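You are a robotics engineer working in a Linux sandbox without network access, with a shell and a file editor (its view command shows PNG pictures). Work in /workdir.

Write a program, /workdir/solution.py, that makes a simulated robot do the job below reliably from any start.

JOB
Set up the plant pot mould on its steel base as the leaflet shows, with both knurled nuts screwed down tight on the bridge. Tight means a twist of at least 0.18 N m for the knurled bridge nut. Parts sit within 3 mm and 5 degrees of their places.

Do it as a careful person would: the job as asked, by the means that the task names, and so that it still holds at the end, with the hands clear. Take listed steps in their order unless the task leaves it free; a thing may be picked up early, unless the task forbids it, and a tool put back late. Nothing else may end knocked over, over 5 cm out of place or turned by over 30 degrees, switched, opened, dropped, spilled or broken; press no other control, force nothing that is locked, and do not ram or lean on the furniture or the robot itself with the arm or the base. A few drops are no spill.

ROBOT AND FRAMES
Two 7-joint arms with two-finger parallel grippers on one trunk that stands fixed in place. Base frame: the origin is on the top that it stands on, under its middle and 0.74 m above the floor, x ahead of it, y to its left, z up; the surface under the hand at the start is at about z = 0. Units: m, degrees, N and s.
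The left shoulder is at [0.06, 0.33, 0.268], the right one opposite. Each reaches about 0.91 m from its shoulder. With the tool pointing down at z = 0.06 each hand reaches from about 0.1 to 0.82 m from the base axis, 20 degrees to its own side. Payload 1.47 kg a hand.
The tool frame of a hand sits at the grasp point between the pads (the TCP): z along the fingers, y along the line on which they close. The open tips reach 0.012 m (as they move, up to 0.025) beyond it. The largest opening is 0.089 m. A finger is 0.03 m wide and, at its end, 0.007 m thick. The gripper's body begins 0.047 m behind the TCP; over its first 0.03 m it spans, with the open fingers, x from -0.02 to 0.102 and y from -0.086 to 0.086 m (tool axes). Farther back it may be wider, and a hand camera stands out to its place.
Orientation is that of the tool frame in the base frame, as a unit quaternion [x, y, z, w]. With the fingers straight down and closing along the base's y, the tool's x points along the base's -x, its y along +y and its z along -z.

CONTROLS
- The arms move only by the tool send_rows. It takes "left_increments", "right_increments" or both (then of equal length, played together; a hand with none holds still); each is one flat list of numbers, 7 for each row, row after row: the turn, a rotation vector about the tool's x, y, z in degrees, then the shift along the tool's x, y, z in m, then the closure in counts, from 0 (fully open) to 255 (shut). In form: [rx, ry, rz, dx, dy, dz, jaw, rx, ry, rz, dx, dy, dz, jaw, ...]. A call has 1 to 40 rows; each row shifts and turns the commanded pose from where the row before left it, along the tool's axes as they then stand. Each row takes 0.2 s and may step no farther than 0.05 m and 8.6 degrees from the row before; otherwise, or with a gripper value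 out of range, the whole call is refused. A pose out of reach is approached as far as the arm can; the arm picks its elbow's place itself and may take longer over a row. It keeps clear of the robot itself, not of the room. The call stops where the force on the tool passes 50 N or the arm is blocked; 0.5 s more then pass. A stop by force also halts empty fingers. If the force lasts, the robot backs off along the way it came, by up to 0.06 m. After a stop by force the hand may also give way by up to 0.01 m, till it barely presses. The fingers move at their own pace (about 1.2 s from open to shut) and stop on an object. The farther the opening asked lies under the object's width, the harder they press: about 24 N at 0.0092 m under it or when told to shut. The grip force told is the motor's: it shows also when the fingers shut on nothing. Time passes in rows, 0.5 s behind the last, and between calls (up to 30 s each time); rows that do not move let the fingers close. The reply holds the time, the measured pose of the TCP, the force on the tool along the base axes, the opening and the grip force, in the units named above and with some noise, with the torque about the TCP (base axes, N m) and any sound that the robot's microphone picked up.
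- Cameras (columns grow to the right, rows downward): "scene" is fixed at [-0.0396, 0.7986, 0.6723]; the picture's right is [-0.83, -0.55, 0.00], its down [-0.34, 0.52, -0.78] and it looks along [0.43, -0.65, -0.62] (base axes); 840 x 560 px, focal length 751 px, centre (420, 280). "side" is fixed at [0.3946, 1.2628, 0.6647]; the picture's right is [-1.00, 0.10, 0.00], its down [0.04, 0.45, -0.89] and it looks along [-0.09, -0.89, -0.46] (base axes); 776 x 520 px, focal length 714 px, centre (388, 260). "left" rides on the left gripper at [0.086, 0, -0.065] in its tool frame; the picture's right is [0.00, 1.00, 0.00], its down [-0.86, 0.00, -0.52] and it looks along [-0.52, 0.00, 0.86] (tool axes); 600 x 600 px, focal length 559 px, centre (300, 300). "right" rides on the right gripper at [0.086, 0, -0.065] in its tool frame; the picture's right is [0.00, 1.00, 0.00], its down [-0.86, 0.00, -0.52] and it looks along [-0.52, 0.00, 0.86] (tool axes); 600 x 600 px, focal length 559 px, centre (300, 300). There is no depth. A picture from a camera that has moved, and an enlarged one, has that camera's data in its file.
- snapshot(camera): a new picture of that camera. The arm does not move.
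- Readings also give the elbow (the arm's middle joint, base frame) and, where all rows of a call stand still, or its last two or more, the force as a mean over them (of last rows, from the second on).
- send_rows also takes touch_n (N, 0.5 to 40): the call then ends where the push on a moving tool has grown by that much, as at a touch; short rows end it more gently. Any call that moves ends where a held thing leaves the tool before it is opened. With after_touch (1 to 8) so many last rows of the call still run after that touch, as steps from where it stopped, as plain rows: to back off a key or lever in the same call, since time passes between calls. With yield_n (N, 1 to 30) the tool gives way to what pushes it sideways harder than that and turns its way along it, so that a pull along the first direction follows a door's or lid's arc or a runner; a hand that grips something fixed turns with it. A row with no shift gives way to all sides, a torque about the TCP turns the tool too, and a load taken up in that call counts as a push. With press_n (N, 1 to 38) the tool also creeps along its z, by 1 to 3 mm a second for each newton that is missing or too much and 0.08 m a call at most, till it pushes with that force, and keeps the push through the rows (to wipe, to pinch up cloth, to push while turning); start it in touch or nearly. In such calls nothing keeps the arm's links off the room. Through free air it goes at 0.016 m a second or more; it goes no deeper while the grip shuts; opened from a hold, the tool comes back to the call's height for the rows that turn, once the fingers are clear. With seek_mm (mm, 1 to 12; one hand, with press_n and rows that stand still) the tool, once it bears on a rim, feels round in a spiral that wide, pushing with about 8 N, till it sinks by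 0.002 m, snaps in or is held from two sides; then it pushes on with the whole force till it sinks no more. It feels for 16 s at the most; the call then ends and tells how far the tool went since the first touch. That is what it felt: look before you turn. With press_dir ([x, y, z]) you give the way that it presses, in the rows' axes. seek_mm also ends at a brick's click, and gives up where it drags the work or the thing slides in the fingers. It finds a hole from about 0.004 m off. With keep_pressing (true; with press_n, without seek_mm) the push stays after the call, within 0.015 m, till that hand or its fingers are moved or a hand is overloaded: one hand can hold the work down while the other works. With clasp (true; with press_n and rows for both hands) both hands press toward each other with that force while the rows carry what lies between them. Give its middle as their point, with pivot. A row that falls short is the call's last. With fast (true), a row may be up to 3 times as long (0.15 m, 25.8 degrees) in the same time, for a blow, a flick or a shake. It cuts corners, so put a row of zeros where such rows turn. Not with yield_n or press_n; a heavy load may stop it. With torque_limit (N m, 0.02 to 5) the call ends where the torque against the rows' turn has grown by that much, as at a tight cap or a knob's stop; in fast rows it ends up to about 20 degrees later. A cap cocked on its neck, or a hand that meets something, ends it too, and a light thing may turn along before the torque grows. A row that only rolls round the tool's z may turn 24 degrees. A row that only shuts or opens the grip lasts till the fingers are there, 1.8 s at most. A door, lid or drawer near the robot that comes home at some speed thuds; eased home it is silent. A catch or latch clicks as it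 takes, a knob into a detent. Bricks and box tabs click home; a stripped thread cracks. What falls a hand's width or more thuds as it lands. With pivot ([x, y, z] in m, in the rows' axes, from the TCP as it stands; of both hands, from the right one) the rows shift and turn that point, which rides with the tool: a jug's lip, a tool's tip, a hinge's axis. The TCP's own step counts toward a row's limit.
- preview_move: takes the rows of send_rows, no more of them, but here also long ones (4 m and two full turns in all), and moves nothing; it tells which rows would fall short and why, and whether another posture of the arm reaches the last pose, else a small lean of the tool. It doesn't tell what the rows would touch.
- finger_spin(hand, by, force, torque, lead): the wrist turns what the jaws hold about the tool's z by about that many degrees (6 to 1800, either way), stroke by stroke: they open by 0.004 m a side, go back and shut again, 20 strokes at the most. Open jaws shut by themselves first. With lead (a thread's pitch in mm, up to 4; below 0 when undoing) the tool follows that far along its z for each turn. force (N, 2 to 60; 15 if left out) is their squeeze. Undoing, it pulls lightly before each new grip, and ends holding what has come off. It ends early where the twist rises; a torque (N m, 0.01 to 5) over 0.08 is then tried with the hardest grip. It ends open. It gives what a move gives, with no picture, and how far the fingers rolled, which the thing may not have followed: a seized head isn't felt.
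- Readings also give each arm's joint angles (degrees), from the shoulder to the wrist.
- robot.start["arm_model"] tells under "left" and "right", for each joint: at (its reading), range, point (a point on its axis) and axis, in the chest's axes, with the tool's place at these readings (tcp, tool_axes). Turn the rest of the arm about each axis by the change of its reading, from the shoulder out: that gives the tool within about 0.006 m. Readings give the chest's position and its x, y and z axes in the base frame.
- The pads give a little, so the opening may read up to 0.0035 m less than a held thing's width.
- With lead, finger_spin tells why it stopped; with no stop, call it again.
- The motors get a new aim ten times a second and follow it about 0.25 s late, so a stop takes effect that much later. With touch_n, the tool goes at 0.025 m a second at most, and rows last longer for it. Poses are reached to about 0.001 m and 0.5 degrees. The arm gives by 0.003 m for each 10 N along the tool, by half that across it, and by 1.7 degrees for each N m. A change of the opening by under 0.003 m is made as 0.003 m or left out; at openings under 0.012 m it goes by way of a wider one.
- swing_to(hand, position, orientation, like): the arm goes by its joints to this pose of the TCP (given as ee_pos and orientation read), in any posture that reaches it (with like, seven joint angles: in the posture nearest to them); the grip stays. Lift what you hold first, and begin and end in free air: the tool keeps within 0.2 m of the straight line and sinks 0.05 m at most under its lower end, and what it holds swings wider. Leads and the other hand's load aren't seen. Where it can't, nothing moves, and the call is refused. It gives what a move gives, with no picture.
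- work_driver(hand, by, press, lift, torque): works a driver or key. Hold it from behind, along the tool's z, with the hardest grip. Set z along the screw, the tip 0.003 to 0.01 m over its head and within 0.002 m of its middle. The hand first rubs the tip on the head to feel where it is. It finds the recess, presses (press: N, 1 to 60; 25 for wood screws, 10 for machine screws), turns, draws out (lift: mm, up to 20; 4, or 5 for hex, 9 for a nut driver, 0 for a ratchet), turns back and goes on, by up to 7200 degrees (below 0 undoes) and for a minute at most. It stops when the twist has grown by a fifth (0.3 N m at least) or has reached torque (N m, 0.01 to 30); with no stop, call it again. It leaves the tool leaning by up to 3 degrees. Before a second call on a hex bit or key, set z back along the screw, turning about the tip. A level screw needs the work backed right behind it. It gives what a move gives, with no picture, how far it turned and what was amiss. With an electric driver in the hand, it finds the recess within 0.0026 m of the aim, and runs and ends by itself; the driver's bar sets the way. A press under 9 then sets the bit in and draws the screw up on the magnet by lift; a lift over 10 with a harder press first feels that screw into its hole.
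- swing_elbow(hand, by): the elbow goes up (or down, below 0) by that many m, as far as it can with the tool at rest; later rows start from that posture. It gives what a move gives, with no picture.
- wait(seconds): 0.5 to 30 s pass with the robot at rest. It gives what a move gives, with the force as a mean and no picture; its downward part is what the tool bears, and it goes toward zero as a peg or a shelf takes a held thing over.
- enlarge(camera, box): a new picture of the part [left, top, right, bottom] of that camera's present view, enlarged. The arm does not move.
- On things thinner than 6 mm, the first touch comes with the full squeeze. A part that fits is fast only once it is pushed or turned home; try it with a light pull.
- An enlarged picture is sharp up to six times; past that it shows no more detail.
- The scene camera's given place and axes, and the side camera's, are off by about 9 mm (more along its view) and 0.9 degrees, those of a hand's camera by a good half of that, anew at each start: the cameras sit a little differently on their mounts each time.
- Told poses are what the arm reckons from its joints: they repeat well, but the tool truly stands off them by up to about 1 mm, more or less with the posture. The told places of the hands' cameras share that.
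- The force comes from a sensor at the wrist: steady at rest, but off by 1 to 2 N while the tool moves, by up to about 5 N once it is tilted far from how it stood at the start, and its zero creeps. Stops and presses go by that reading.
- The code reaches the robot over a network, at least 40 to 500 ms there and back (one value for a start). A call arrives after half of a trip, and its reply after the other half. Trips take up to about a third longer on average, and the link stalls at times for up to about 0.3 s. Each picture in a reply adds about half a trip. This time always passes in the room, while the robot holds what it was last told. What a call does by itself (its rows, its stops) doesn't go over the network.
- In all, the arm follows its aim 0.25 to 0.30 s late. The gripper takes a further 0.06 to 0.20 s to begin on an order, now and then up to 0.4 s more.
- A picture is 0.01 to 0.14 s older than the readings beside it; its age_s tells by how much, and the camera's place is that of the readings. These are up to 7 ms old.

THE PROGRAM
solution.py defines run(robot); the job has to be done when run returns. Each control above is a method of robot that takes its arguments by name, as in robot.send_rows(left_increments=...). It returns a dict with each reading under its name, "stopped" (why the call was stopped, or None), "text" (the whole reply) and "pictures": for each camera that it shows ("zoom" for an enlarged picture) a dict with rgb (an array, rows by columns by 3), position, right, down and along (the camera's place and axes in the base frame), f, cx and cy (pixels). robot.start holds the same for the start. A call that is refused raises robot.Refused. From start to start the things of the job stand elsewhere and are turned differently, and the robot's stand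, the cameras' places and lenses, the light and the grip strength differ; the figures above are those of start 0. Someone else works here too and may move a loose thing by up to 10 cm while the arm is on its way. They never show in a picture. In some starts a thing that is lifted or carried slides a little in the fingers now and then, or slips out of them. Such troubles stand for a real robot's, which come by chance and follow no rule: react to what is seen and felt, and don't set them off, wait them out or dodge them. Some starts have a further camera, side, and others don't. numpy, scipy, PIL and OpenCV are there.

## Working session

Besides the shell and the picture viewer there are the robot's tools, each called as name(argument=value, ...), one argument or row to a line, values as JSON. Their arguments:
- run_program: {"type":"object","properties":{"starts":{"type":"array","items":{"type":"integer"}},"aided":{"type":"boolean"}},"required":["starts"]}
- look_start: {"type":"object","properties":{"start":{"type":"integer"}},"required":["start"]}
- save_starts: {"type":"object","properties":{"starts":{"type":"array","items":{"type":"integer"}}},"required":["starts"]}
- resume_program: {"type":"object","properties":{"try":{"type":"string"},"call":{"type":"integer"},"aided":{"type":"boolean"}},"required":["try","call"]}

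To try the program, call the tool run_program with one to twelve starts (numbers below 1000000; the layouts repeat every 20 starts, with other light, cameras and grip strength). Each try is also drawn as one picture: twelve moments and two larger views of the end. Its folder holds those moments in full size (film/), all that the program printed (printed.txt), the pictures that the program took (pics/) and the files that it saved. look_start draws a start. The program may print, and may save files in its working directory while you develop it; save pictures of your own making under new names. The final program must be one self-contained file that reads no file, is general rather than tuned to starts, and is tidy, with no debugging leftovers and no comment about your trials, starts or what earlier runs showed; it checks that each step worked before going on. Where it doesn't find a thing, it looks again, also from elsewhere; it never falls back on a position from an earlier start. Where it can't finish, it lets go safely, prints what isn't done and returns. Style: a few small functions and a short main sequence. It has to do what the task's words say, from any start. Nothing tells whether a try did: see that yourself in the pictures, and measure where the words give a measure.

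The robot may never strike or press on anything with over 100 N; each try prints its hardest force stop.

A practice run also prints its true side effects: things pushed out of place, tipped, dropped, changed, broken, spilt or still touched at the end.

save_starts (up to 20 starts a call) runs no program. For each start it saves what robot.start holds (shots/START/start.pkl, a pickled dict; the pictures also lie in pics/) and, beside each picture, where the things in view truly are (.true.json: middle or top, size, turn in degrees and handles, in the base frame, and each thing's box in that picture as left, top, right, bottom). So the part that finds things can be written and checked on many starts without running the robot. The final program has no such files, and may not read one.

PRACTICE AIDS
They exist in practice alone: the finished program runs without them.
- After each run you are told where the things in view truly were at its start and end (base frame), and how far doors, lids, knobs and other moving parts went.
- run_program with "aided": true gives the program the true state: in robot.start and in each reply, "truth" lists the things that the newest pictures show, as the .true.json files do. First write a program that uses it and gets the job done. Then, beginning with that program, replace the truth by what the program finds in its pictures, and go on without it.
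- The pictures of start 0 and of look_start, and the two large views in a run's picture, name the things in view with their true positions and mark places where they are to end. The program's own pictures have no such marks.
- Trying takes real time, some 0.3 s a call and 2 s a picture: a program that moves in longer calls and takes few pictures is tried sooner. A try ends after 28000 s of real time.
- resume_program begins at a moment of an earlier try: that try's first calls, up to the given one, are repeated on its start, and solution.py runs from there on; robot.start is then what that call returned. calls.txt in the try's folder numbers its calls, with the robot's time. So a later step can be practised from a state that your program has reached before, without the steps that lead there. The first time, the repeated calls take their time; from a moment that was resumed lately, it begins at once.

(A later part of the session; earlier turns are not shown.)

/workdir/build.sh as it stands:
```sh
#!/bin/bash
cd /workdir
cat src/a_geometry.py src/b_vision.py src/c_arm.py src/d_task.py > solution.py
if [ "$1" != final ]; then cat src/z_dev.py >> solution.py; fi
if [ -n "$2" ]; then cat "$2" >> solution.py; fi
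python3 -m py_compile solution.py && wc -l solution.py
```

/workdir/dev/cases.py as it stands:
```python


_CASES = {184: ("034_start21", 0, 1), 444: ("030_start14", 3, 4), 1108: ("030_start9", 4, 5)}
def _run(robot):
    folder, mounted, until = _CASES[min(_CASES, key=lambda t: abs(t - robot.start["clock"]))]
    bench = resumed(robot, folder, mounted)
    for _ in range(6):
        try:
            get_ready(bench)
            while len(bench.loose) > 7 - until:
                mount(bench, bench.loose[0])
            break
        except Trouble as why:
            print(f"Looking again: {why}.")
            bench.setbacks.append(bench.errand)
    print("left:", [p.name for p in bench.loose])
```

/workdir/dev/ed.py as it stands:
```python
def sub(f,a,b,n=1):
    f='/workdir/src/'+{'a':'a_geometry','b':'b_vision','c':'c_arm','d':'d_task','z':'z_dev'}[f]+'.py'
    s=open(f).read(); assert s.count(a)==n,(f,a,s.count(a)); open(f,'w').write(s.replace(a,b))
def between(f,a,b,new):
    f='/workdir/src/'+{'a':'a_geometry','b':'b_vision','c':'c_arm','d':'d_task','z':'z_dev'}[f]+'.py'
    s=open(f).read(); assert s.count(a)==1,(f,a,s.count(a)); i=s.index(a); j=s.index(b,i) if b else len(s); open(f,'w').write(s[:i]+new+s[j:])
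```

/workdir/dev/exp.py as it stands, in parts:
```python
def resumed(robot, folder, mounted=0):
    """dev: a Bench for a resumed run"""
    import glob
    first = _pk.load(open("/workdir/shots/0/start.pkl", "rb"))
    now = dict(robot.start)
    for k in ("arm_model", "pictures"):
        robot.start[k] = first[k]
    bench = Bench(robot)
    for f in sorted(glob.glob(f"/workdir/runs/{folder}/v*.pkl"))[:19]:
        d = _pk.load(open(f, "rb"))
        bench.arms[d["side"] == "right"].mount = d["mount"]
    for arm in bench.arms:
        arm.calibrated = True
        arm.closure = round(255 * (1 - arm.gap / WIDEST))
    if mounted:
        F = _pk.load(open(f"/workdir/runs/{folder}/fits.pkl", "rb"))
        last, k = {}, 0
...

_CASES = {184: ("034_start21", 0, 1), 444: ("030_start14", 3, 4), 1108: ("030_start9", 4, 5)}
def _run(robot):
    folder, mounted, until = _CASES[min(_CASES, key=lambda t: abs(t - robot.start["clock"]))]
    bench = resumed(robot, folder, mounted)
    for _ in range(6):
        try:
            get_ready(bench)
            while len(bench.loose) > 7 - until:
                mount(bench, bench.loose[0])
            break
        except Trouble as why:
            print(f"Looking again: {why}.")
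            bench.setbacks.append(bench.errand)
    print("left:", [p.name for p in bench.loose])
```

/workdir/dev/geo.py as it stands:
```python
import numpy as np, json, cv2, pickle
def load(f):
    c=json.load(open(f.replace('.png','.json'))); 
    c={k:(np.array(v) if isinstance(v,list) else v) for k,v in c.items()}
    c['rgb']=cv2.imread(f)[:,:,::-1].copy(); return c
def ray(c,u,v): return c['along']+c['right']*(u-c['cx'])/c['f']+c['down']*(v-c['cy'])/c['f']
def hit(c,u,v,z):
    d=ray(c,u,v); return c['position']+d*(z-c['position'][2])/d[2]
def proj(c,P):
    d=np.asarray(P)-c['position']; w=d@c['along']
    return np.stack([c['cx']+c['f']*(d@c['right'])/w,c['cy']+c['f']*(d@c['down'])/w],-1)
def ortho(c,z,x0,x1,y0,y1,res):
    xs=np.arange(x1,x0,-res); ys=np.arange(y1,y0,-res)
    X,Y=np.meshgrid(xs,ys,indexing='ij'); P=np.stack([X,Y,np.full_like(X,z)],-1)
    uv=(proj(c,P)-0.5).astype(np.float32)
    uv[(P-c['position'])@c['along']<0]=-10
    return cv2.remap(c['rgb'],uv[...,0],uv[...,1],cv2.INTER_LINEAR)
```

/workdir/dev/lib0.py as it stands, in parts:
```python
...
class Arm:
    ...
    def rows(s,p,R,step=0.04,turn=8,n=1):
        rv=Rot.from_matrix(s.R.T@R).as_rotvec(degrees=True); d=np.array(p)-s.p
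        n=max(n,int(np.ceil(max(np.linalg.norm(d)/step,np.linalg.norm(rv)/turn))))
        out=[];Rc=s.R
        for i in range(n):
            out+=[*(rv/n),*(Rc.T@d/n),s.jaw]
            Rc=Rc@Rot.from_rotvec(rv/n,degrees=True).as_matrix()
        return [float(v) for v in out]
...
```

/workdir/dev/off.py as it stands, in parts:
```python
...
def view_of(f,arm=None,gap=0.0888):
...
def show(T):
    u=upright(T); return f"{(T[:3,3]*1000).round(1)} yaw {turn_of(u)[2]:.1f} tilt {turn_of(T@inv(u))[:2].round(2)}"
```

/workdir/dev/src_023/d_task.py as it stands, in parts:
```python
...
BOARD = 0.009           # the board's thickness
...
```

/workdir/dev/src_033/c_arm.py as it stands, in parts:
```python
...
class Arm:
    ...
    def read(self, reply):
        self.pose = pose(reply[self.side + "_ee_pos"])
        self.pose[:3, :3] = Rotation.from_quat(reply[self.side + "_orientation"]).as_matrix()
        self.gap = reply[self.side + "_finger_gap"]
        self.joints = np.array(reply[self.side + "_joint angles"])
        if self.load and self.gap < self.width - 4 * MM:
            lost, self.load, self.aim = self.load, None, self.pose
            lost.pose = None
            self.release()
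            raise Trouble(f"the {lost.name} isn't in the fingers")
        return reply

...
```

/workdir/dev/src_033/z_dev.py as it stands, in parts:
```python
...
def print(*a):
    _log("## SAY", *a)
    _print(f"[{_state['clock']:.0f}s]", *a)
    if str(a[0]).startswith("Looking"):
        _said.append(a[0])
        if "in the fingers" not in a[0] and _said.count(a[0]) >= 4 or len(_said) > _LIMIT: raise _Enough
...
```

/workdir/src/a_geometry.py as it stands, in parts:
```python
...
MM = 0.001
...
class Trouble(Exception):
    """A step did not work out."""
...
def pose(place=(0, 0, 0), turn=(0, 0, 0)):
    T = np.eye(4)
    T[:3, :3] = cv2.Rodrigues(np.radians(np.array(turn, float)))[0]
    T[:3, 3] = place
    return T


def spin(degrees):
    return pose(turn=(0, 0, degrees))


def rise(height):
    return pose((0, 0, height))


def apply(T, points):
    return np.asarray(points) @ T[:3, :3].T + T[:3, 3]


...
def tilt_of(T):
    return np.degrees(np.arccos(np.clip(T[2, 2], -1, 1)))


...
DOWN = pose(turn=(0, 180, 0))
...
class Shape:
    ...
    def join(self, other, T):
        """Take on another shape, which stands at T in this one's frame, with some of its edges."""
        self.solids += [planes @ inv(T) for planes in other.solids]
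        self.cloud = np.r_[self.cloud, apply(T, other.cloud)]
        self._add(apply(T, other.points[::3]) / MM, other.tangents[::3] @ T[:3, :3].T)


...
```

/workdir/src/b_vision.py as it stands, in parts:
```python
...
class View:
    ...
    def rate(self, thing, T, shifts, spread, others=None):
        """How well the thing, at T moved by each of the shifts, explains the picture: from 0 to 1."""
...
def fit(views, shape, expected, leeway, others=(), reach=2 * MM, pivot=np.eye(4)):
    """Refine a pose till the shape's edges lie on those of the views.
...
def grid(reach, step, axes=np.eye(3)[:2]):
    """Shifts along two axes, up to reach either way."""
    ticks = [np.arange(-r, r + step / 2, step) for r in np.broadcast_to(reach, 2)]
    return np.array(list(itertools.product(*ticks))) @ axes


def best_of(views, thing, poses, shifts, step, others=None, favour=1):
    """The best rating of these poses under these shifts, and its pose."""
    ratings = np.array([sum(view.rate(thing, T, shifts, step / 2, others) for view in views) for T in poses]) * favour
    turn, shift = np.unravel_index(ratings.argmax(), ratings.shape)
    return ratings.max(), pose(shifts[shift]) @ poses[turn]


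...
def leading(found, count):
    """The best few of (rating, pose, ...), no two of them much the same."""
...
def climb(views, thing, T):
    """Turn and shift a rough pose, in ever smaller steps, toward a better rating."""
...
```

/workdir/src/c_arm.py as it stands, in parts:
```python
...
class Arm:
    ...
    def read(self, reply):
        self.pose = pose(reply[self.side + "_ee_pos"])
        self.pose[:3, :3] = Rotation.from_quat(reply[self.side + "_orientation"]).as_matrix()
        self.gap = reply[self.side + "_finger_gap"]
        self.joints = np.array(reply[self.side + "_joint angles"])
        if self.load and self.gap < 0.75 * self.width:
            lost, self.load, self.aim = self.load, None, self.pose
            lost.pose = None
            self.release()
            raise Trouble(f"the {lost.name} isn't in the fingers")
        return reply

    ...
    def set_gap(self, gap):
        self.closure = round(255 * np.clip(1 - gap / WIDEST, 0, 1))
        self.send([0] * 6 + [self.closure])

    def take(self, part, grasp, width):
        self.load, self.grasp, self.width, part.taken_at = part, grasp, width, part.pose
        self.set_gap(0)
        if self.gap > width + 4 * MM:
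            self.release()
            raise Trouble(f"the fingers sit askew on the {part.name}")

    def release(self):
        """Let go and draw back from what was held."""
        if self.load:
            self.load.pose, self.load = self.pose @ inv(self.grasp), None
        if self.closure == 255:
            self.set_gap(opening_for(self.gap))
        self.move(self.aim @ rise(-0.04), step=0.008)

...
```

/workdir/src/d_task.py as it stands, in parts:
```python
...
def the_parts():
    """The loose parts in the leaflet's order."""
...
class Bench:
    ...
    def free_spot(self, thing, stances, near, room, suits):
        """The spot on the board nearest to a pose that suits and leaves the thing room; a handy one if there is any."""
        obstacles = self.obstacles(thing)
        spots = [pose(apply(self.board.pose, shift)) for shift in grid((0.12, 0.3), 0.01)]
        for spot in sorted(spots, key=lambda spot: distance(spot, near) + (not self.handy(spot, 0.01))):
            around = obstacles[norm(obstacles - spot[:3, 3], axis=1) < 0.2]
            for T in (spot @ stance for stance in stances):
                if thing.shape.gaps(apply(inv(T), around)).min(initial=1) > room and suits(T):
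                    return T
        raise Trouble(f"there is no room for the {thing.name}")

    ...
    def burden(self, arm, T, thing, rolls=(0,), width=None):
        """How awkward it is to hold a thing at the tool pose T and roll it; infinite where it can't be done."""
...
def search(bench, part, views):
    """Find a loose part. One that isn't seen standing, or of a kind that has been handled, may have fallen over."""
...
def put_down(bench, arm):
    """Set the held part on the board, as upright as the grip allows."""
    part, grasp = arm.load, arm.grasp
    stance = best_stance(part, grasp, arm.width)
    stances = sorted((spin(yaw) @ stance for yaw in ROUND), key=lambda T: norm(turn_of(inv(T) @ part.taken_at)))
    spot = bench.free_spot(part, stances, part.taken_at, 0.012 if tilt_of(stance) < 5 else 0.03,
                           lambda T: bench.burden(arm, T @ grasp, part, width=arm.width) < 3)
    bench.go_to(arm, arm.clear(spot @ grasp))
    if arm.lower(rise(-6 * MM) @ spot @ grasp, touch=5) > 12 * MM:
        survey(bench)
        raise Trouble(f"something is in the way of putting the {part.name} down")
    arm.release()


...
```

```bash
cd /workdir; python3 - <<'E'
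import glob,re
for f in sorted(glob.glob('runs/*/log.txt')):
    L=open(f).read().split('\n'); take=None; rows=[]; n=0
    for i,l in enumerate(L):
        if '## take' in l: take=i; n+=1
        if '## SAY' in l and "n't in the fingers" in l and 'dev:' not in l and take is not None and '034_start21' not in f:
            side='left' if 'left' in L[take] else 'right'
            P=[x for x in L[take:i] if re.search(r'\]   %s at'%side,x)]
            if not P: continue
            g=[(int(x[1:x.index('s')]),[round(float(v)) for v in re.search(r'at \[(.*?)\]',x)[1].split()],float(re.search(r'gap (\S+)',x)[1])) for x in P]
            k=next((j for j,x in enumerate(g) if x[2]<0.75*g[0][2]),0)
            rows.append(f"   {L[take].split()[4]:7s} call#{k} after {g[k][0]-g[0][0]}s dz {g[k][1][2]-g[0][1][2]:.0f} dxy {((g[k][1][0]-g[0][1][0])**2+(g[k][1][1]-g[0][1][1])**2)**.5:.0f} at {g[k][1]} prev {g[k-1][1]}")
    if rows: print(f[5:-8],'takes',n); print('\n'.join(rows))
E
```

```text
015_start9 takes 6
   half    call#1 after 2s dz 88 dxy 0 at [281, 306, 154] prev [281, 306, 66]
   bridge  call#17 after 42s dz 287 dxy 428 at [366, 539, 331] prev [470, 181, 330]
016_start9 takes 8
   half    call#1 after 5s dz 87 dxy 0 at [277, -74, 153] prev [277, -74, 66]
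023_start14 takes 10
   half    call#1 after 4s dz 137 dxy 1 at [278, -73, 202] prev [277, -74, 65]
   bridge  call#1 after 1s dz 72 dxy 1 at [428, 116, 116] prev [428, 117, 44]
   nut     call#1 after 2s dz 137 dxy 1 at [485, 57, 173] prev [486, 57, 36]
   nut     call#14 after 29s dz 63 dxy 94 at [446, 29, 99] prev [446, 29, 170]
023_start17 takes 9
   half    call#1 after 2s dz 111 dxy 1 at [281, 306, 177] prev [281, 307, 66]
   half    call#1 after 2s dz 97 dxy 1 at [277, -73, 163] prev [276, -73, 66]
028_start12 takes 3
   nut     call#5 after 14s dz 135 dxy 26 at [368, -45, 175] prev [380, -52, 178]
030_start14 takes 13
   core    call#1 after 5s dz 115 dxy 1 at [367, -240, 196] prev [368, -240, 81]
   core    call#0 after 0s dz 0 dxy 0 at [184, -320, 228] prev [188, -315, 268]
   core    call#0 after 0s dz 0 dxy 0 at [184, -320, 242] prev [184, -317, 274]
   core    call#0 after 0s dz 0 dxy 0 at [184, -320, 232] prev [187, -315, 270]
   core    call#0 after 0s dz 0 dxy 0 at [183, -320, 236] prev [186, -314, 275]
   core    call#0 after 0s dz 0 dxy 0 at [184, -319, 241] prev [184, -317, 275]
   core    call#0 after 0s dz 0 dxy 0 at [184, -320, 230] prev [187, -315, 270]
   core    call#0 after 0s dz 0 dxy 0 at [184, -321, 230] prev [187, -315, 270]
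   core    call#0 after 0s dz 0 dxy 0 at [184, -320, 240] prev [185, -318, 274]
   core    call#0 after 0s dz 0 dxy 0 at [184, -319, 241] prev [184, -317, 275]
030_start18 takes 25
   core    call#1 after 2s dz 106 dxy 1 at [329, -185, 188] prev [329, -186, 82]
   nut     call#1 after 2s dz 93 dxy 0 at [339, 26, 129] prev [339, 26, 36]
   nut     call#1 after 2s dz 92 dxy 1 at [338, 17, 128] prev [338, 16, 36]
   nut     call#1 after 1s dz 87 dxy 1 at [337, 17, 123] prev [338, 17, 36]
030_start9 takes 8
   core    call#3 after 8s dz 135 dxy 179 at [342, -70, 217] prev [365, -117, 217]
   bridge  call#2 after 4s dz 127 dxy 47 at [383, 130, 172] prev [429, 116, 172]
032_start9 takes 8
   nut     call#1 after 2s dz 37 dxy 1 at [112, 80, 172] prev [112, 79, 135]
   nut     call#1 after 1s dz 36 dxy 1 at [110, 74, 172] prev [110, 75, 136]
033_start14 takes 8
   nut     call#1 after 5s dz 78 dxy 1 at [486, 58, 114] prev [486, 57, 36]
033_start9 takes 15
   collar  call#0 after 0s dz 0 dxy 0 at [428, 405, 27] prev [177, 108, 123]
   nut     call#2 after 4s dz 136 dxy 89 at [433, -102, 172] prev [466, -184, 172]
   nut     call#3 after 6s dz 143 dxy 42 at [436, -134, 178] prev [444, -145, 177]
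034_start22 takes 21
   bridge  call#1 after 1s dz 79 dxy 1 at [425, 165, 125] prev [424, 165, 46]
   nut     call#1 after 2s dz 123 dxy 1 at [480, 42, 159] prev [479, 42, 36]
   nut     call#2 after 7s dz 135 dxy 85 at [407, 76, 170] prev [483, 39, 171]
   nut     call#1 after 1s dz 80 dxy 0 at [493, -142, 116] prev [493, -142, 36]
036_start14 takes 4
   core    call#7 after 15s dz 150 dxy 180 at [299, -179, 181] prev [274, -190, 171]
   core    call#1 after 2s dz 100 dxy 0 at [299, -220, 140] prev [299, -220, 40]
037_start9 takes 9
   bridge  call#1 after 2s dz 87 dxy 1 at [380, 131, 123] prev [380, 130, 36]
   bridge  call#1 after 2s dz 126 dxy 0 at [380, 201, 162] prev [380, 201, 36]
```

```bash
cd /workdir; grep -v "  fit v\|settle" runs/033_start9/log.txt | awk -F'[[s]' '$2>=386 && $2<=433' | cut -c1-250;  grep -v "  fit v\|settle" runs/033_start9/log.txt | awk -F'[[s]' '$2>=440 && $2<=494' | grep "find collar"
```

```text
[386s 588r]   left at [427.1 405.1  26.5] yaw -172.7 tilt [ 0.35 -0.09] F [-0.2  0.1  0.1] gap 88.6 J [-11, 7, -1, 149, 0, 24, -4] 
[386s 588r] ## take collar left 0.082
[388s 592r]   left at [427.5 404.9  26.9] yaw -172.7 tilt [ 0.35 -0.09] F [ 0.5  0.3 -0.1] gap 82.1 J [-10, 7, -1, 149, -1, 24, -4] 
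[390s 597r]   left at [427.1 404.  163.1] yaw -172.7 tilt [ 0.35 -0.09] F [-0.2 -0.1 -0.8] gap 82.1 J [-10, -13, -1, 142, -1, 51, -3] 
[393s 601r]   left at [382.9 251.9 161.6] yaw -169.9 tilt [ 0.63 -0.63] F [-0.1  0.3 -0.5] gap 82.1 J [0, -23, 14, 150, 6, 52, 19] 
[395s 604r]   left at [289.4 149.  161. ] yaw -167.3 tilt [ 0.6 -1.2] F [ 0.  -0.2 -0.8] gap 82.1 J [12, -35, 26, 157, 17, 56, 38] 
[397s 608r]   left at [177.  103.3 159.7] yaw -163.9 tilt [-0.1  -1.75] F [-0.2  0.4 -0.5] gap 82.1 J [27, -51, 37, 162, 30, 64, 55] 
[398s 610r]   left at [177.3 103.3 159.7] yaw -163.9 tilt [-0.1  -1.75] F [-0.2  0.4 -0.7] gap 82.1 J [26, -51, 37, 162, 30, 64, 54] 
[398s 611r] view 41 left tool [177.3 103.3 159.7] yaw -163.9 tilt [-0.1  -1.75] gap 82.1
[398s 612r] #  hold v41 collar [ 0.3 -0.1  5.4  0.1 -0.1  0.1] in tool [-0.3 -0.1  5.4 -0.1 -0.1  0.1]
[403s 621r]   left at [177.6 103.2 105.5] yaw -163.9 tilt [-0.1  -1.75] F [-0.3 -0.1 -0.8] gap 82.1 J [27, -43, 43, 168, 34, 51, 54] 
[404s 623r]   left at [177.5 103.2 105.5] yaw -163.9 tilt [-0.1  -1.75] F [ 0.  -0.1 -0.7] gap 82.1 J [27, -43, 43, 168, 34, 51, 54] 
[404s 624r] view 42 left tool [177.5 103.2 105.5] yaw -163.9 tilt [-0.1  -1.75] gap 82.1
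[404s 625r] #  hold v42 collar [ 0.3 -0.1  5.5  0.1 -0.   0. ] in tool [-0.3 -0.1  5.5 -0.1 -0.   0. ]
[406s 629r]   left at [178.9 102.9 103.8] yaw -164.5 tilt [ 0.07 -1.38] F [-0.1  0.  -0.8] gap 82.1 J [26, -42, 43, 167, 34, 50, 54] 
[409s 635r]   left at [179.2 102.4  92.8] yaw -164.4 tilt [ 0.09 -1.49] F [ 0.1  0.3 -0.7] gap 82.1 J [26, -39, 44, 168, 35, 47, 54] ["stopped in row 8 (left hand): the force on the tool changed by as much as was asked; the commanded pose now lies on
[427s 717r]   left at [180.2 104.5  87.3] yaw -165.2 tilt [-0.26 -1.54] F [ 4.  -2.8  8.1] gap 65.9 J [27, -38, 44, 169, 35, 45, 53] ['the left tool went since the first touch: [0.0004, 0.0023, 0.006]']
[429s 723r]   left at [180.3 104.4  87.2] yaw -165.2 tilt [-0.26 -1.54] F [ 0.3  0.2 -0.1] gap 79.6 J [27, -38, 44, 169, 35, 45, 53] 
[431s 726r]   left at [177.3 108.3 122.7] yaw -165.6 tilt [-0.2  -1.18] F [-0.1  0.1 -0.5] gap 79.6 J [28, -46, 39, 167, 32, 56, 53] 
[431s 726r] ## SAY Looking again: the collar isn't in the fingers.
[433s 729r]   left at [178.  106.9 269.8] yaw -165.6 tilt [-0.1  -1.05] F [-0.1  0.1 -0.3] gap 79.6 J [25, -54, 26, 147, 20, 83, 54] 
[456s 780r] #  find collar [180.  104.2  52.6] yaw 15.3 tilt [-0.17 -0.71]
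```

```bash
cd /workdir/dev; python3 - <<'E'
from ed import *
sub('c','self.gap < 0.75 * self.width','self.gap < self.width - 4 * MM')
between('c','''        self.load, self.grasp, self.width, part.taken_at = part''','''    def release(self):''','''        self.set_gap(0)
        self.load, self.grasp, self.width, part.taken_at = part, grasp, self.gap, part.pose
        if not 0.8 * width < self.gap < width + 4 * MM:
            self.release()
            raise Trouble(f"the fingers didn't close properly on the {part.name}")

''')
sub('d','''0.012 if tilt_of(stance) < 5 else 0.03,
''','''
''')
E
grep -n "free_spot" -A3 ../src/d_task.py
cat > t39.py <<'E'
from off import *
import re
P={p.name:p for p in the_parts()}
def cases():
    out=[]
    for run in sorted(glob.glob('/workdir/runs/0[23]*')):
        try: L=[l for l in open(f'{run}/log.txt') if '## lie' in l]; F=pickle.load(open(f'{run}/fits.pkl','rb'))
        except Exception: continue
        seen=[]
        for l in L:
            n=int(re.search(r'lie v(\d+)',l)[1]); f=[f for f in F if f['view']==n][-1]
            key=(f['name'],tuple((apply(f['T'],P[f['name']].middle)*100).round()),round(tilt_of(f['T'])/30))
            if key in seen or f['q']==0.5: continue
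            seen.append(key); out.append((run,n,f))
    return out
def load_case(run,n,f):
    V=[view_of(f'{run}/v{k:03d}.pkl') for k in range(n,n+3)]
    axis=V[0].tool; place=(axis@rise(0.06 if f['name']=='nut' else 0.13))[:2,3]
    if norm(place-f['T'][:2,3])>0.05: place=(axis@rise(0.13))[:2,3]
    return V,P[f['name']],place
if __name__=='__main__':
    C=cases(); print(len(C),[c[2]['name'] for c in C])
    for run,n,f in C:
        if run.endswith('037_start9') and n in (21,49):
            V,thing,place=load_case(run,n,f); print(n,place)
            for z in (0,BOARD,2*BOARD):
                for r,T in leading([best_of(V,thing,[pose((*place,z))@S],grid(0.024,0.006),0.006) for S in thing.falls[0]],2):
                    U=climb(V,thing,T); W,s=fit(V,thing.shape,U,[5,5,5,10,10,10],[],3*MM); X,s2=fit(V,thing.shape,T,[5,5,5,10,10,10],[],5*MM)
                    print(z,f'{r:.2f}',show(T),'|',show(U),'|',show(W),f'{s:.2f} | {s2:.2f}')
E
python3 t39.py
```

```text
109:    def free_spot(self, thing, stances, near, room, suits):
110-        """The spot on the board nearest to a pose that suits and leaves the thing room; a handy one if there is any."""
111-        obstacles = self.obstacles(thing)
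112-        spots = [pose(apply(self.board.pose, shift)) for shift in grid((0.12, 0.3), 0.01)]
--
368:    spot = bench.free_spot(part, stances, part.taken_at, 
369-                           lambda T: bench.burden(arm, T @ grasp, part, width=arm.width) < 3)
370-    bench.go_to(arm, arm.clear(spot @ grasp))
371-    if arm.lower(rise(-6 * MM) @ spot @ grasp, touch=5) > 12 * MM:
60 ['core', 'nut', 'core', 'nut', 'nut', 'core', 'nut', 'nut', 'core', 'collar', 'core', 'nut', 'nut', 'nut', 'nut', 'nut', 'core', 'bridge', 'bridge', 'bridge', 'bridge', 'bridge', 'bridge', 'bridge', 'bridge', 'nut', 'nut', 'nut', 'nut', 'nut', 'nut', 'nut', 'nut', 'half', 'half', 'nut', 'half', 'half', 'collar', 'core', 'core', 'core', 'core', 'core', 'bridge', 'bridge', 'nut', 'nut', 'nut', 'nut', 'nut', 'half', 'core', 'core', 'core', 'core', 'bridge', 'bridge', 'bridge', 'bridge']
```

```bash
cd /workdir/dev; python3 - <<'E'
from ed import *
sub('d','''    spot = bench.free_spot(part, stances, part.taken_at, 
                           lambda T: bench.burden(arm, T @ grasp, part, width=arm.width) < 3)
''','''    spot = bench.free_spot(part, stances, part.taken_at, lambda T: bench.burden(arm, T @ grasp, part, width=arm.width) < 3)
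''')
sub('d','def free_spot(self, thing, stances, near, room, suits):','def free_spot(self, thing, stances, near, suits):')
sub('d','.min(initial=1) > room and suits(T):','.min(initial=1) > 0.028 and suits(T):')
E
sed -i 's/,round(tilt_of(f\[.T.\])\/30))/,round(tilt_of(f["T"])\/30),f["q"]<0.5)/' t39.py; python3 t39.py
```

```text
61 ['core', 'nut', 'core', 'nut', 'nut', 'core', 'nut', 'nut', 'core', 'collar', 'core', 'nut', 'nut', 'nut', 'nut', 'nut', 'core', 'bridge', 'bridge', 'bridge', 'bridge', 'bridge', 'bridge', 'bridge', 'bridge', 'nut', 'nut', 'nut', 'nut', 'nut', 'nut', 'nut', 'nut', 'half', 'half', 'nut', 'half', 'half', 'collar', 'core', 'core', 'core', 'core', 'core', 'bridge', 'bridge', 'nut', 'nut', 'nut', 'nut', 'nut', 'half', 'core', 'core', 'core', 'core', 'bridge', 'bridge', 'bridge', 'bridge', 'bridge']
21 [0.38 0.17]
0 2.15 [381.2 166.8   0. ] yaw 92.0 tilt [0. 0.] | [379.2 168.8  -1. ] yaw 90.8 tilt [0. 0.] | [379.1 169.2  -0.1] yaw 91.0 tilt [0.07 0.39] 0.20 | 0.30
0 2.08 [381.2 166.8   0. ] yaw -92.0 tilt [0. 0.] | [378.3 168.9  -0.9] yaw -88.5 tilt [0.98 8.85] | [379.2 169.1  -0.4] yaw -88.9 tilt [0.47 0.49] 0.23 | 0.18
0.009 1.91 [381.2 166.8   9. ] yaw 92.0 tilt [0. 0.] | [379.2 168.8  -1. ] yaw 90.8 tilt [0. 0.] | [379.1 169.2  -0.1] yaw 91.0 tilt [0.07 0.39] 0.20 | 0.14
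0.009 1.90 [381.2 166.8   9. ] yaw -88.0 tilt [0. 0.] | [377.3 168.7   0.1] yaw -89.2 tilt [-0.4   8.81] | [378.1 169.    0.9] yaw -88.9 tilt [0.28 6.69] 0.31 | 0.14
0.018 1.43 [381.2 166.8  18. ] yaw -88.0 tilt [0. 0.] | [378.4 168.8   4.3] yaw -89.1 tilt [ 0.64 17.62] | [378.2 168.7   3. ] yaw -89.3 tilt [ 2.1  15.98] 0.18 | 0.12
0.018 1.40 [381.2 166.8  18. ] yaw 88.0 tilt [0. 0.] | [378.4 168.8   4.3] yaw 90.9 tilt [ 0.34 17.73] | [378.4 168.4   3.1] yaw 90.9 tilt [ 1.55 17.77] 0.21 | 0.11
```

```bash
cd /workdir/dev; cat > t40.py <<'E'
from off import *
P={p.name:p for p in the_parts()}; th=P['bridge']
for n in (18,21,36,49):
  try:
    V=[view_of(f'/workdir/runs/037_start9/v{k:03d}.pkl') for k in range(n,n+3)]
    print(n,[show(v.tool@DOWN) for v in V])
    for yaw in (89,90,91):
      T=pose((0.3795,0.168,0.009))@spin(yaw)
      W,s=fit(V,th.shape,T,[5,5,5,10,10,10],[],3*MM); print('  ',show(W),s,[round(sum(v.rate(th,rise(z)@W,np.zeros((1,3)),sp)[0] for v in V),2) for sp in (0.003,0.002,0.001) for z in (0,-0.005,-0.009)])
    for v in V:
        U,s=fit([v],th.shape,T,[5,5,0.1,0.1,0.1,10],[],3*MM); print('     ',show(U),s)
  except Exception as e: print(e)
E
python3 t40.py
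```

```text
18 ['[470.5 180.9 330.3] yaw -179.9 tilt [-0.11 -0.11]', '[ 469.9 -151.1  329.5] yaw 179.9 tilt [-0.   -0.11]', '[470.1  58.8 329.6] yaw 179.9 tilt [-0.   -0.11]']
   [380.7 168.5  10.5] yaw 90.0 tilt [ 1.49 -3.43] 0.33321480942261683 [np.float32(1.48), np.float32(1.6), np.float32(1.62), np.float32(1.4), np.float32(1.46), np.float32(1.49), np.float32(1.24), np.float32(0.73), np.float32(0.84)]
   [380.7 168.5  10.4] yaw 90.0 tilt [ 1.42 -3.41] 0.32902270054089466 [np.float32(1.48), np.float32(1.6), np.float32(1.63), np.float32(1.4), np.float32(1.45), np.float32(1.49), np.float32(1.24), np.float32(0.72), np.float32(0.84)]
   [380.7 168.5  10.5] yaw 90.0 tilt [ 1.47 -3.43] 0.34925096643321574 [np.float32(1.48), np.float32(1.6), np.float32(1.62), np.float32(1.4), np.float32(1.46), np.float32(1.49), np.float32(1.24), np.float32(0.73), np.float32(0.84)]
      [379.4 169.    9. ] yaw 90.8 tilt [ 0.   -0.01] 0.583333846775002
      [379.5 168.    9. ] yaw 91.0 tilt [0. 0.] 0.4999999999999999
      [380.5 167.4   9. ] yaw 91.2 tilt [ 0. -0.] 0.22125193628121978
21 ['[381.2 167.3 136.4] yaw -3.1 tilt [-0.23  0.01]', '[381.3 166.6 136. ] yaw -122.8 tilt [ 0.41 -0.04]', '[381.  166.8 136. ] yaw 117.2 tilt [0. 0.]']
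   [379.3 168.6   6.9] yaw 89.3 tilt [1.25 1.07] 0.13418173068488487 [np.float32(2.02), np.float32(2.24), np.float32(2.3), np.float32(1.67), np.float32(1.99), np.float32(2.08), np.float32(1.21), np.float32(1.58), np.float32(1.67)]
   [378.2 167.7  10. ] yaw 90.7 tilt [-0.64  8.32] 0.14025081796897573 [np.float32(1.87), np.float32(2.21), np.float32(2.32), np.float32(1.58), np.float32(1.88), np.float32(2.16), np.float32(1.23), np.float32(1.41), np.float32(1.85)]
   [379.  167.7   9.4] yaw 91.0 tilt [0.11 3.35] 0.19048367578642647 [np.float32(1.9), np.float32(2.24), np.float32(2.33), np.float32(1.58), np.float32(1.93), np.float32(2.19), np.float32(1.2), np.float32(1.41), np.float32(1.93)]
      [379.5 168.2   9. ] yaw 90.9 tilt [ 0. -0.] 0.0914724444767115
      [379.2 167.7   9. ] yaw 91.1 tilt [0. 0.] 0.24656477663133758
      [379.7 168.5   9. ] yaw 90.9 tilt [-0. -0.] 0.2834541180687023
36 ['[380.8 167.6 144.5] yaw -87.0 tilt [-0. -0.]', '[380.6 167.3 143.9] yaw 153.3 tilt [ 0.09 -0.14]', '[380.5 167.9 144. ] yaw 33.2 tilt [-0.14  0.08]']
   [380.5 167.5   8.9] yaw 90.0 tilt [0.06 0.13] 0.7689594044304606 [np.float32(2.22), np.float32(2.16), np.float32(1.91), np.float32(2.13), np.float32(1.93), np.float32(1.68), np.float32(2.03), np.float32(1.41), np.float32(1.1)]
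   [380.5 167.5   8.9] yaw 90.0 tilt [0.06 0.13] 0.7660854942374296 [np.float32(2.22), np.float32(2.16), np.float32(1.91), np.float32(2.13), np.float32(1.93), np.float32(1.68), np.float32(2.03), np.float32(1.41), np.float32(1.1)]
   [380.5 167.5   8.9] yaw 90.0 tilt [0.07 0.12] 0.7660855523539595 [np.float32(2.22), np.float32(2.16), np.float32(1.91), np.float32(2.13), np.float32(1.93), np.float32(1.68), np.float32(2.03), np.float32(1.41), np.float32(1.1)]
      [380.6 167.6   9. ] yaw 90.0 tilt [0.01 0.  ] 0.5530712309684257
      [380.5 167.4   9. ] yaw 90.1 tilt [ 0. -0.] 0.6946574377063769
      [380.5 167.6   9. ] yaw 90.0 tilt [-0.01  0.  ] 0.8079355085199291
49 ['[379.2 168.2 145.7] yaw -2.6 tilt [ 0.11 -0.12]', '[379.8 168.4 146. ] yaw -122.5 tilt [0.1  0.06]', '[379.6 168.6 145.9] yaw 117.2 tilt [-0.2   0.12]']
   [378.6 168.    9.3] yaw 89.8 tilt [-0.59  5.67] 0.08885063358579832 [np.float32(1.91), np.float32(2.22), np.float32(2.33), np.float32(1.57), np.float32(1.91), np.float32(2.25), np.float32(1.19), np.float32(1.44), np.float32(1.84)]
   [379.3 168.2   8.6] yaw 90.1 tilt [0.08 1.87] 0.09200993416080097 [np.float32(1.93), np.float32(2.24), np.float32(2.35), np.float32(1.58), np.float32(1.98), np.float32(2.29), np.float32(1.18), np.float32(1.4), np.float32(2.0)]
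   [378.8 167.4   9.6] yaw 90.7 tilt [0.36 7.05] 0.21217537195964403 [np.float32(1.87), np.float32(2.16), np.float32(2.3), np.float32(1.58), np.float32(1.83), np.float32(2.18), np.float32(1.22), np.float32(1.37), np.float32(1.61)]
      [379.7 167.9   9. ] yaw 90.4 tilt [-0.  0.] 0.08333330156850095
      [379.5 167.4   9. ] yaw 90.2 tilt [-0. -0.] 0.2676093283980199
      [379.8 167.2   9. ] yaw 91.4 tilt [0. 0.] 0.22620765760694214
```

```bash
cd /workdir/dev; sed -i 's/v\*.pkl"))\[:19\]/v*.pkl"))[:40]/' resume.py; python3 - <<'E'
from ed import *
sub('d','''            print(f"Looking again: {why}.")
            bench.setbacks.append(bench.errand)
''','''            print(f"Looking again: {why}.")
            bench.setbacks.append(bench.errand)
            bench.loose[0].pose = None
''')
E
sed -i 's/184: ("034_start21", 0, 1)/184: ("034_start21", 0, 2)/; s/            bench.setbacks.append(bench.errand)/            bench.setbacks.append(bench.errand); bench.loose[0].pose = None/' cases.py; cd ..; grep -n "\.pose" src/d_task.py | grep -n "load\|held" ; cat dev/resume.py dev/cases.py > dev/exp.py; ./build.sh dev dev/exp.py
```

```text
26:312:        return thing.pose is not None or any(thing is arm.load for arm in bench.arms) or search(bench, thing, views)
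40:446:    arm.load.pose = view.tool @ inv(arm.grasp)
1430 solution.py
```

resume_program(
  try="034_start21",
  call=86,
)

```text
start 21: the program ran to its end; ended at 468 s after 113 calls; force stops 0; side effects: none; picture: runs/038_start21/film.png
truly, at the start (base frame, m): steel mould base middle [0.222, 0.116, 0.063], turned -123.0 degrees; silicone mould half middle [0.279, 0.306, 0.037], turned -70.0 degrees; silicone mould half middle [0.279, -0.074, 0.037], turned 75.0 degrees; clamping collar middle [0.421, 0.42, 0.017], turned -139.0 degrees; pot core middle [0.405, -0.199, 0.05], turned -169.0 degrees; core bridge middle [0.429, 0.116, 0.025], turned -90.0 degrees; knurled bridge nut middle [0.473, 0.222, 0.016], turned -13.0 degrees; knurled bridge nut middle [0.312, -0.142, 0.016], turned -43.0 degrees; pot mould leaflet middle [0.636, 0.185, 0.133], turned -90.0 degrees; pot mould work board middle [0.339, 0.116, 0.01], turned -90.0 degrees
truly, at the end (base frame, m): steel mould base middle [0.222, 0.116, 0.063], turned -123.0 degrees; silicone mould half middle [0.207, 0.126, 0.047], turned 56.0 degrees; silicone mould half middle [0.238, 0.106, 0.047], turned -124.0 degrees; clamping collar middle [0.421, 0.42, 0.017], turned -139.0 degrees; pot core middle [0.405, -0.199, 0.05], turned -169.0 degrees; core bridge middle [0.429, 0.116, 0.025], turned -90.0 degrees; knurled bridge nut middle [0.473, 0.222, 0.016], turned -13.0 degrees; knurled bridge nut middle [0.312, -0.142, 0.016], turned -43.0 degrees; pot mould work board middle [0.339, 0.116, 0.01], turned -90.0 degrees; pot mould leaflet middle [0.636, 0.185, 0.133], turned -90.0 degrees
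[468s] left: ['collar', 'core', 'bridge', 'nut', 'nut']
```

```bash
cd /workdir; ./build.sh dev dev/drop.py
```

```text
1408 solution.py
```

run_program(
  starts=[23,24],
)

```text
start 23: the program ran to its end; ended at 1671 s after 698 calls; force stops 0; side effects: pm half0 was dropped, not set down; pm bridge was dropped, not set down; picture: runs/039_start23/film.png
truly, at the start (base frame, m): steel mould base middle [0.255, 0.102, 0.063], turned 25.0 degrees; silicone mould half middle [0.279, 0.306, 0.037], turned -70.0 degrees; silicone mould half middle [0.279, -0.074, 0.037], turned 75.0 degrees; clamping collar middle [0.409, 0.427, 0.017], turned -153.0 degrees; pot core middle [0.39, -0.226, 0.05], turned 16.0 degrees; core bridge middle [0.429, 0.116, 0.025], turned -90.0 degrees; knurled bridge nut middle [0.457, -0.08, 0.016], turned 149.0 degrees; knurled bridge nut middle [0.319, -0.146, 0.016], turned 58.0 degrees; pot mould work board middle [0.339, 0.116, 0.01], turned -90.0 degrees; pot mould leaflet middle [0.624, 0.116, 0.133], turned -90.0 degrees
truly, at the end (base frame, m): steel mould base middle [0.255, 0.102, 0.063], turned 25.0 degrees; silicone mould half middle [0.247, 0.118, 0.047], turned 25.0 degrees; silicone mould half middle [0.262, 0.086, 0.047], turned -155.0 degrees; clamping collar middle [0.254, 0.102, 0.061], turned 25.0 degrees; pot core middle [0.255, 0.102, 0.072], turned 176.0 degrees; core bridge middle [0.255, 0.102, 0.104], turned 25.0 degrees; knurled bridge nut middle [0.521, -0.001, 0.015], turned -15.0 degrees; knurled bridge nut middle [0.319, -0.146, 0.016], turned 58.0 degrees; pot mould leaflet middle [0.632, 0.112, 0.133], turned -88.0 degrees; pot mould work board middle [0.339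, 0.116, 0.01], turned -90.0 degrees
[185s] Looking again: dev: the half isn't in the fingers.
[329s] Looking again: dev: the half isn't in the fingers.
[554s] Looking again: dev: the collar isn't in the fingers.
[716s] Looking again: dev: the core isn't in the fingers.
[805s] Looking again: dev: the core isn't in the fingers.
[895s] Looking again: dev: the core isn't in the fingers.
[1040s] Looking again: dev: the bridge isn't in the fingers.
[1141s] Looking again: dev: the bridge isn't in the fingers.
[1294s] Looking again: dev: the nut isn't in the fingers.
[1397s] Looking again: no hand can get at the nut.
[1476s] Looking again: no hand can get at the nut.
[1558s] Looking again: no hand can get at the nut.
[1670s] Looking again: no hand can get at the nut.
dev: gave up

start 24: the program ran to its end; ended at 1791 s after 695 calls; force stops 0; side effects: none; picture: runs/039_start24/film.png
truly, at the start (base frame, m): steel mould base middle [0.189, 0.138, 0.063], turned -81.0 degrees; silicone mould half middle [0.279, 0.306, 0.037], turned -70.0 degrees; silicone mould half middle [0.279, -0.074, 0.037], turned 75.0 degrees; clamping collar middle [0.46, 0.41, 0.017], turned 161.0 degrees; pot core middle [0.431, -0.19, 0.05], turned 102.0 degrees; core bridge middle [0.429, 0.116, 0.025], turned -90.0 degrees; knurled bridge nut middle [0.472, -0.101, 0.016], turned 38.0 degrees; knurled bridge nut middle [0.314, -0.242, 0.016], turned -136.0 degrees; pot mould work board middle [0.339, 0.116, 0.01], turned -90.0 degrees; pot mould leaflet middle [0.624, 0.116, 0.133], turned -90.0 degrees
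truly, at the end (base frame, m): steel mould base middle [0.196, 0.111, 0.063], turned -80.0 degrees; silicone mould half middle [0.136, 0.272, 0.028], turned -131.0 degrees; silicone mould half middle [0.279, -0.075, 0.037], turned 75.0 degrees; clamping collar middle [0.46, 0.41, 0.017], turned 161.0 degrees; pot core middle [0.431, -0.19, 0.05], turned 102.0 degrees; core bridge middle [0.429, 0.116, 0.025], turned -90.0 degrees; knurled bridge nut middle [0.472, -0.101, 0.016], turned 38.0 degrees; knurled bridge nut middle [0.314, -0.242, 0.016], turned -136.0 degrees; pot mould leaflet middle [0.624, 0.116, 0.133], turned -90.0 degrees; pot mould work board middle [0.339, 0.116, 0.01], turned -90.0 degrees
[233s] Looking again: the half isn't in the fingers.
[390s] Looking again: the half isn't in the fingers.
[540s] Looking again: the half isn't in the fingers.
[744s] Looking again: the hand met something on its way to the half.
[951s] Looking again: the hand met something on its way to the half.
[1143s] Looking again: the right arm can't swing to [0.09 0.21 0.27]: it found no way there; nothing moved.
[1334s] Looking again: the right arm can't swing to [0.09 0.22 0.27]: it found no way there; nothing moved.
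[1525s] Looking again: the right arm can't swing to [0.09 0.22 0.27]: it found no way there; nothing moved.
[1610s] Looking again: the right arm can't swing to [0.09 0.22 0.27]: it found no way there; nothing moved.
[1705s] Looking again: the hand met something on its way to the half.
[1791s] Looking again: the right arm can't swing to [0.09 0.22 0.27]: it found no way there; nothing moved.
dev: gave up
```

```bash
cd /workdir; grep "## " runs/039_start24/log.txt | cut -c1-170; echo;  grep "## " runs/039_start23/log.txt | cut -c1-170 | tail -32
```

```text
[47s 33r] ## mount left [-4.66 -1.68 -6.94  0.44 -0.1  -0.06]
[96s 69r] ## mount right [ 0.31  3.35 -9.03  0.06 -0.08 -0.05]
[227s 194r] ## take half left 0.058
[233s 199r] ## SAY Looking again: the half isn't in the fingers.
[283s 258r] ## lie v31 half q 0.74 middle [271.4 311.3  32.2] up [-0.  0.  1.] tilt 0 lowest 9.4
[374s 326r] ## take half left 0.058
[390s 341r] ## SAY Looking again: the half isn't in the fingers.
[447s 406r] ## lie v46 half q 0.16 middle [280.1 -81.2  32.5] up [ 1.   -0.04 -0.02] tilt 91 lowest -0.4
[479s 436r] ## lie v49 half q 0.80 middle [113.7 200.5  34.5] up [-0.78 -0.63  0.  ] tilt 90 lowest -0.2
[524s 473r] ## take half right 0.036000000000000004
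[525s 478r] ## spot half [329. 194.  27.] tilt 35
[540s 494r] ## SAY Looking again: the half isn't in the fingers.
[604s 569r] ## lie v56 half q 0.89 middle [133.8 273.9  33.7] up [ 0.01 -0.   -1.  ] tilt 180 lowest 0.3
[711s 669r] ## lie v65 half q 0.91 middle [134.  274.   33.5] up [ 0.01 -0.   -1.  ] tilt 180 lowest 0.1
[744s 693r] ## SAY Looking again: the hand met something on its way to the half.
[807s 768r] ## lie v72 half q 0.91 middle [133.9 274.   33.5] up [ 0.01 -0.   -1.  ] tilt 180 lowest 0.1
[918s 869r] ## lie v81 half q 0.90 middle [133.8 274.1  33.6] up [ 0.01  0.   -1.  ] tilt 180 lowest 0.2
[951s 891r] ## SAY Looking again: the hand met something on its way to the half.
[1012s 964r] ## lie v88 half q 0.89 middle [133.8 274.   33.2] up [ 0. -0. -1.] tilt 180 lowest -0.2
[1119s 1065r] ## lie v97 half q 0.92 middle [133.8 273.7  33.1] up [ 0.01 -0.   -1.  ] tilt 180 lowest -0.3
[1143s 1083r] ## SAY Looking again: the right arm can't swing to [0.09 0.21 0.27]: it found no way there; nothing moved.
[1201s 1151r] ## lie v104 half q 0.89 middle [134.1 274.   33.7] up [ 0.01  0.   -1.  ] tilt 180 lowest 0.3
[1309s 1253r] ## lie v113 half q 0.90 middle [134.  274.   33.5] up [ 0.01 -0.   -1.  ] tilt 180 lowest 0.1
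[1334s 1272r] ## SAY Looking again: the right arm can't swing to [0.09 0.22 0.27]: it found no way there; nothing moved.
[1388s 1338r] ## lie v120 half q 0.90 middle [133.9 274.   33.4] up [ 0.01  0.   -1.  ] tilt 180 lowest -0.0
[1499s 1446r] ## lie v129 half q 0.91 middle [133.9 274.   33.5] up [ 0.  0. -1.] tilt 180 lowest 0.2
[1525s 1468r] ## SAY Looking again: the right arm can't swing to [0.09 0.22 0.27]: it found no way there; nothing moved.
[1582s 1540r] ## lie v136 half q 0.89 middle [134.  274.1  33.4] up [ 0.01  0.   -1.  ] tilt 180 lowest -0.0
[1610s 1559r] ## SAY Looking again: the right arm can't swing to [0.09 0.22 0.27]: it found no way there; nothing moved.
[1668s 1634r] ## lie v143 half q 0.86 middle [133.8 273.8  33.3] up [ 0. -0. -1.] tilt 180 lowest -0.1
[1705s 1657r] ## SAY Looking again: the hand met something on its way to the half.
[1766s 1728r] ## lie v150 half q 0.89 middle [134.  273.9  33.3] up [ 0. -0. -1.] tilt 180 lowest -0.0
[1791s 1747r] ## SAY Looking again: the right arm can't swing to [0.09 0.22 0.27]: it found no way there; nothing moved.

[804s 723r] ## DROP core [ 389.7 -231.7  162.1] yaw 120.0 tilt [ 0.14 -0.21]
[805s 724r] ## SAY Looking again: dev: the core isn't in the fingers.
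[866s 781r] ## lie v81 core q 0.83 middle [ 380.8 -238.5   40.3] up [-0.  0.  1.] tilt 0 lowest 10.0
[891s 796r] ## take core right 0.016
[894s 798r] ## DROP core [ 380.7 -238.5  164.4] yaw -70.4 tilt [-0.29 -0.22]
[895s 800r] ## SAY Looking again: dev: the core isn't in the fingers.
[959s 858r] ## lie v90 core q 0.71 middle [ 380.3 -232.6   40.2] up [-0. -0.  1.] tilt 0 lowest 9.9
[980s 870r] ## take core right 0.016
[1006s 895r] ## in core True (0, 0) [ 0.3  0.6 -1.   0.5 -0.3 -0.2]
[1035s 914r] ## take bridge left 0.024
[1038s 917r] ## DROP bridge [428.5 116.  119.7] yaw 90.7 tilt [-9.57 -1.36]
[1040s 918r] ## SAY Looking again: dev: the bridge isn't in the fingers.
[1108s 985r] ## lie v105 bridge q 0.81 middle [430.2 104.6  25. ] up [-0.  0. -1.] tilt 180 lowest 18.9
[1137s 1003r] ## take bridge right 0.024
[1140s 1007r] ## DROP bridge [430.5 104.5 145.6] yaw -58.0 tilt [5.32 6.76]
[1141s 1008r] ## SAY Looking again: dev: the bridge isn't in the fingers.
[1209s 1073r] ## lie v114 bridge q 0.72 middle [433.2 113.   14.4] up [ 0. -0. -1.] tilt 180 lowest 8.4
[1239s 1091r] ## take bridge right 0.024
[1262s 1120r] ## in bridge True (0, 0) [ 0.8 -0.3  0.4 -0.2 -0.2 -0.1]
[1289s 1139r] ## take nut right 0.028
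[1292s 1142r] ## DROP nut [457.4 -81.  142.1] yaw -149.9 tilt [ 6.07 -0.51]
[1294s 1144r] ## SAY Looking again: dev: the nut isn't in the fingers.
[1364s 1214r] ## lie v128 nut q 0.23 middle [440.5  66.2  13.7] up [ 0.28  0.93 -0.24] tilt 104 lowest -0.9
[1397s 1239r] ## lie v131 nut q 0.59 middle [521.6  -2.2  17. ] up [-0.86  0.42 -0.3 ] tilt 107 lowest 2.2
[1397s 1246r] ## SAY Looking again: no hand can get at the nut.
[1476s 1315r] ## lie v138 nut q 0.68 middle [521.5  -1.4  15.3] up [-0.04  0.93 -0.37] tilt 112 lowest 0.6
[1476s 1321r] ## SAY Looking again: no hand can get at the nut.
[1558s 1397r] ## lie v145 nut q 0.67 middle [521.6  -1.3  15.5] up [-0.04  0.93 -0.36] tilt 111 lowest 0.8
[1558s 1403r] ## SAY Looking again: no hand can get at the nut.
[1640s 1481r] ## lie v152 nut q 0.21 middle [440.5  66.2  13.7] up [ 0.64  0.73 -0.24] tilt 104 lowest -1.0
[1670s 1504r] ## lie v155 nut q 0.55 middle [521.5  -0.1  14.3] up [ 0.21  0.94 -0.28] tilt 107 lowest -0.2
[1670s 1511r] ## SAY Looking again: no hand can get at the nut.
```

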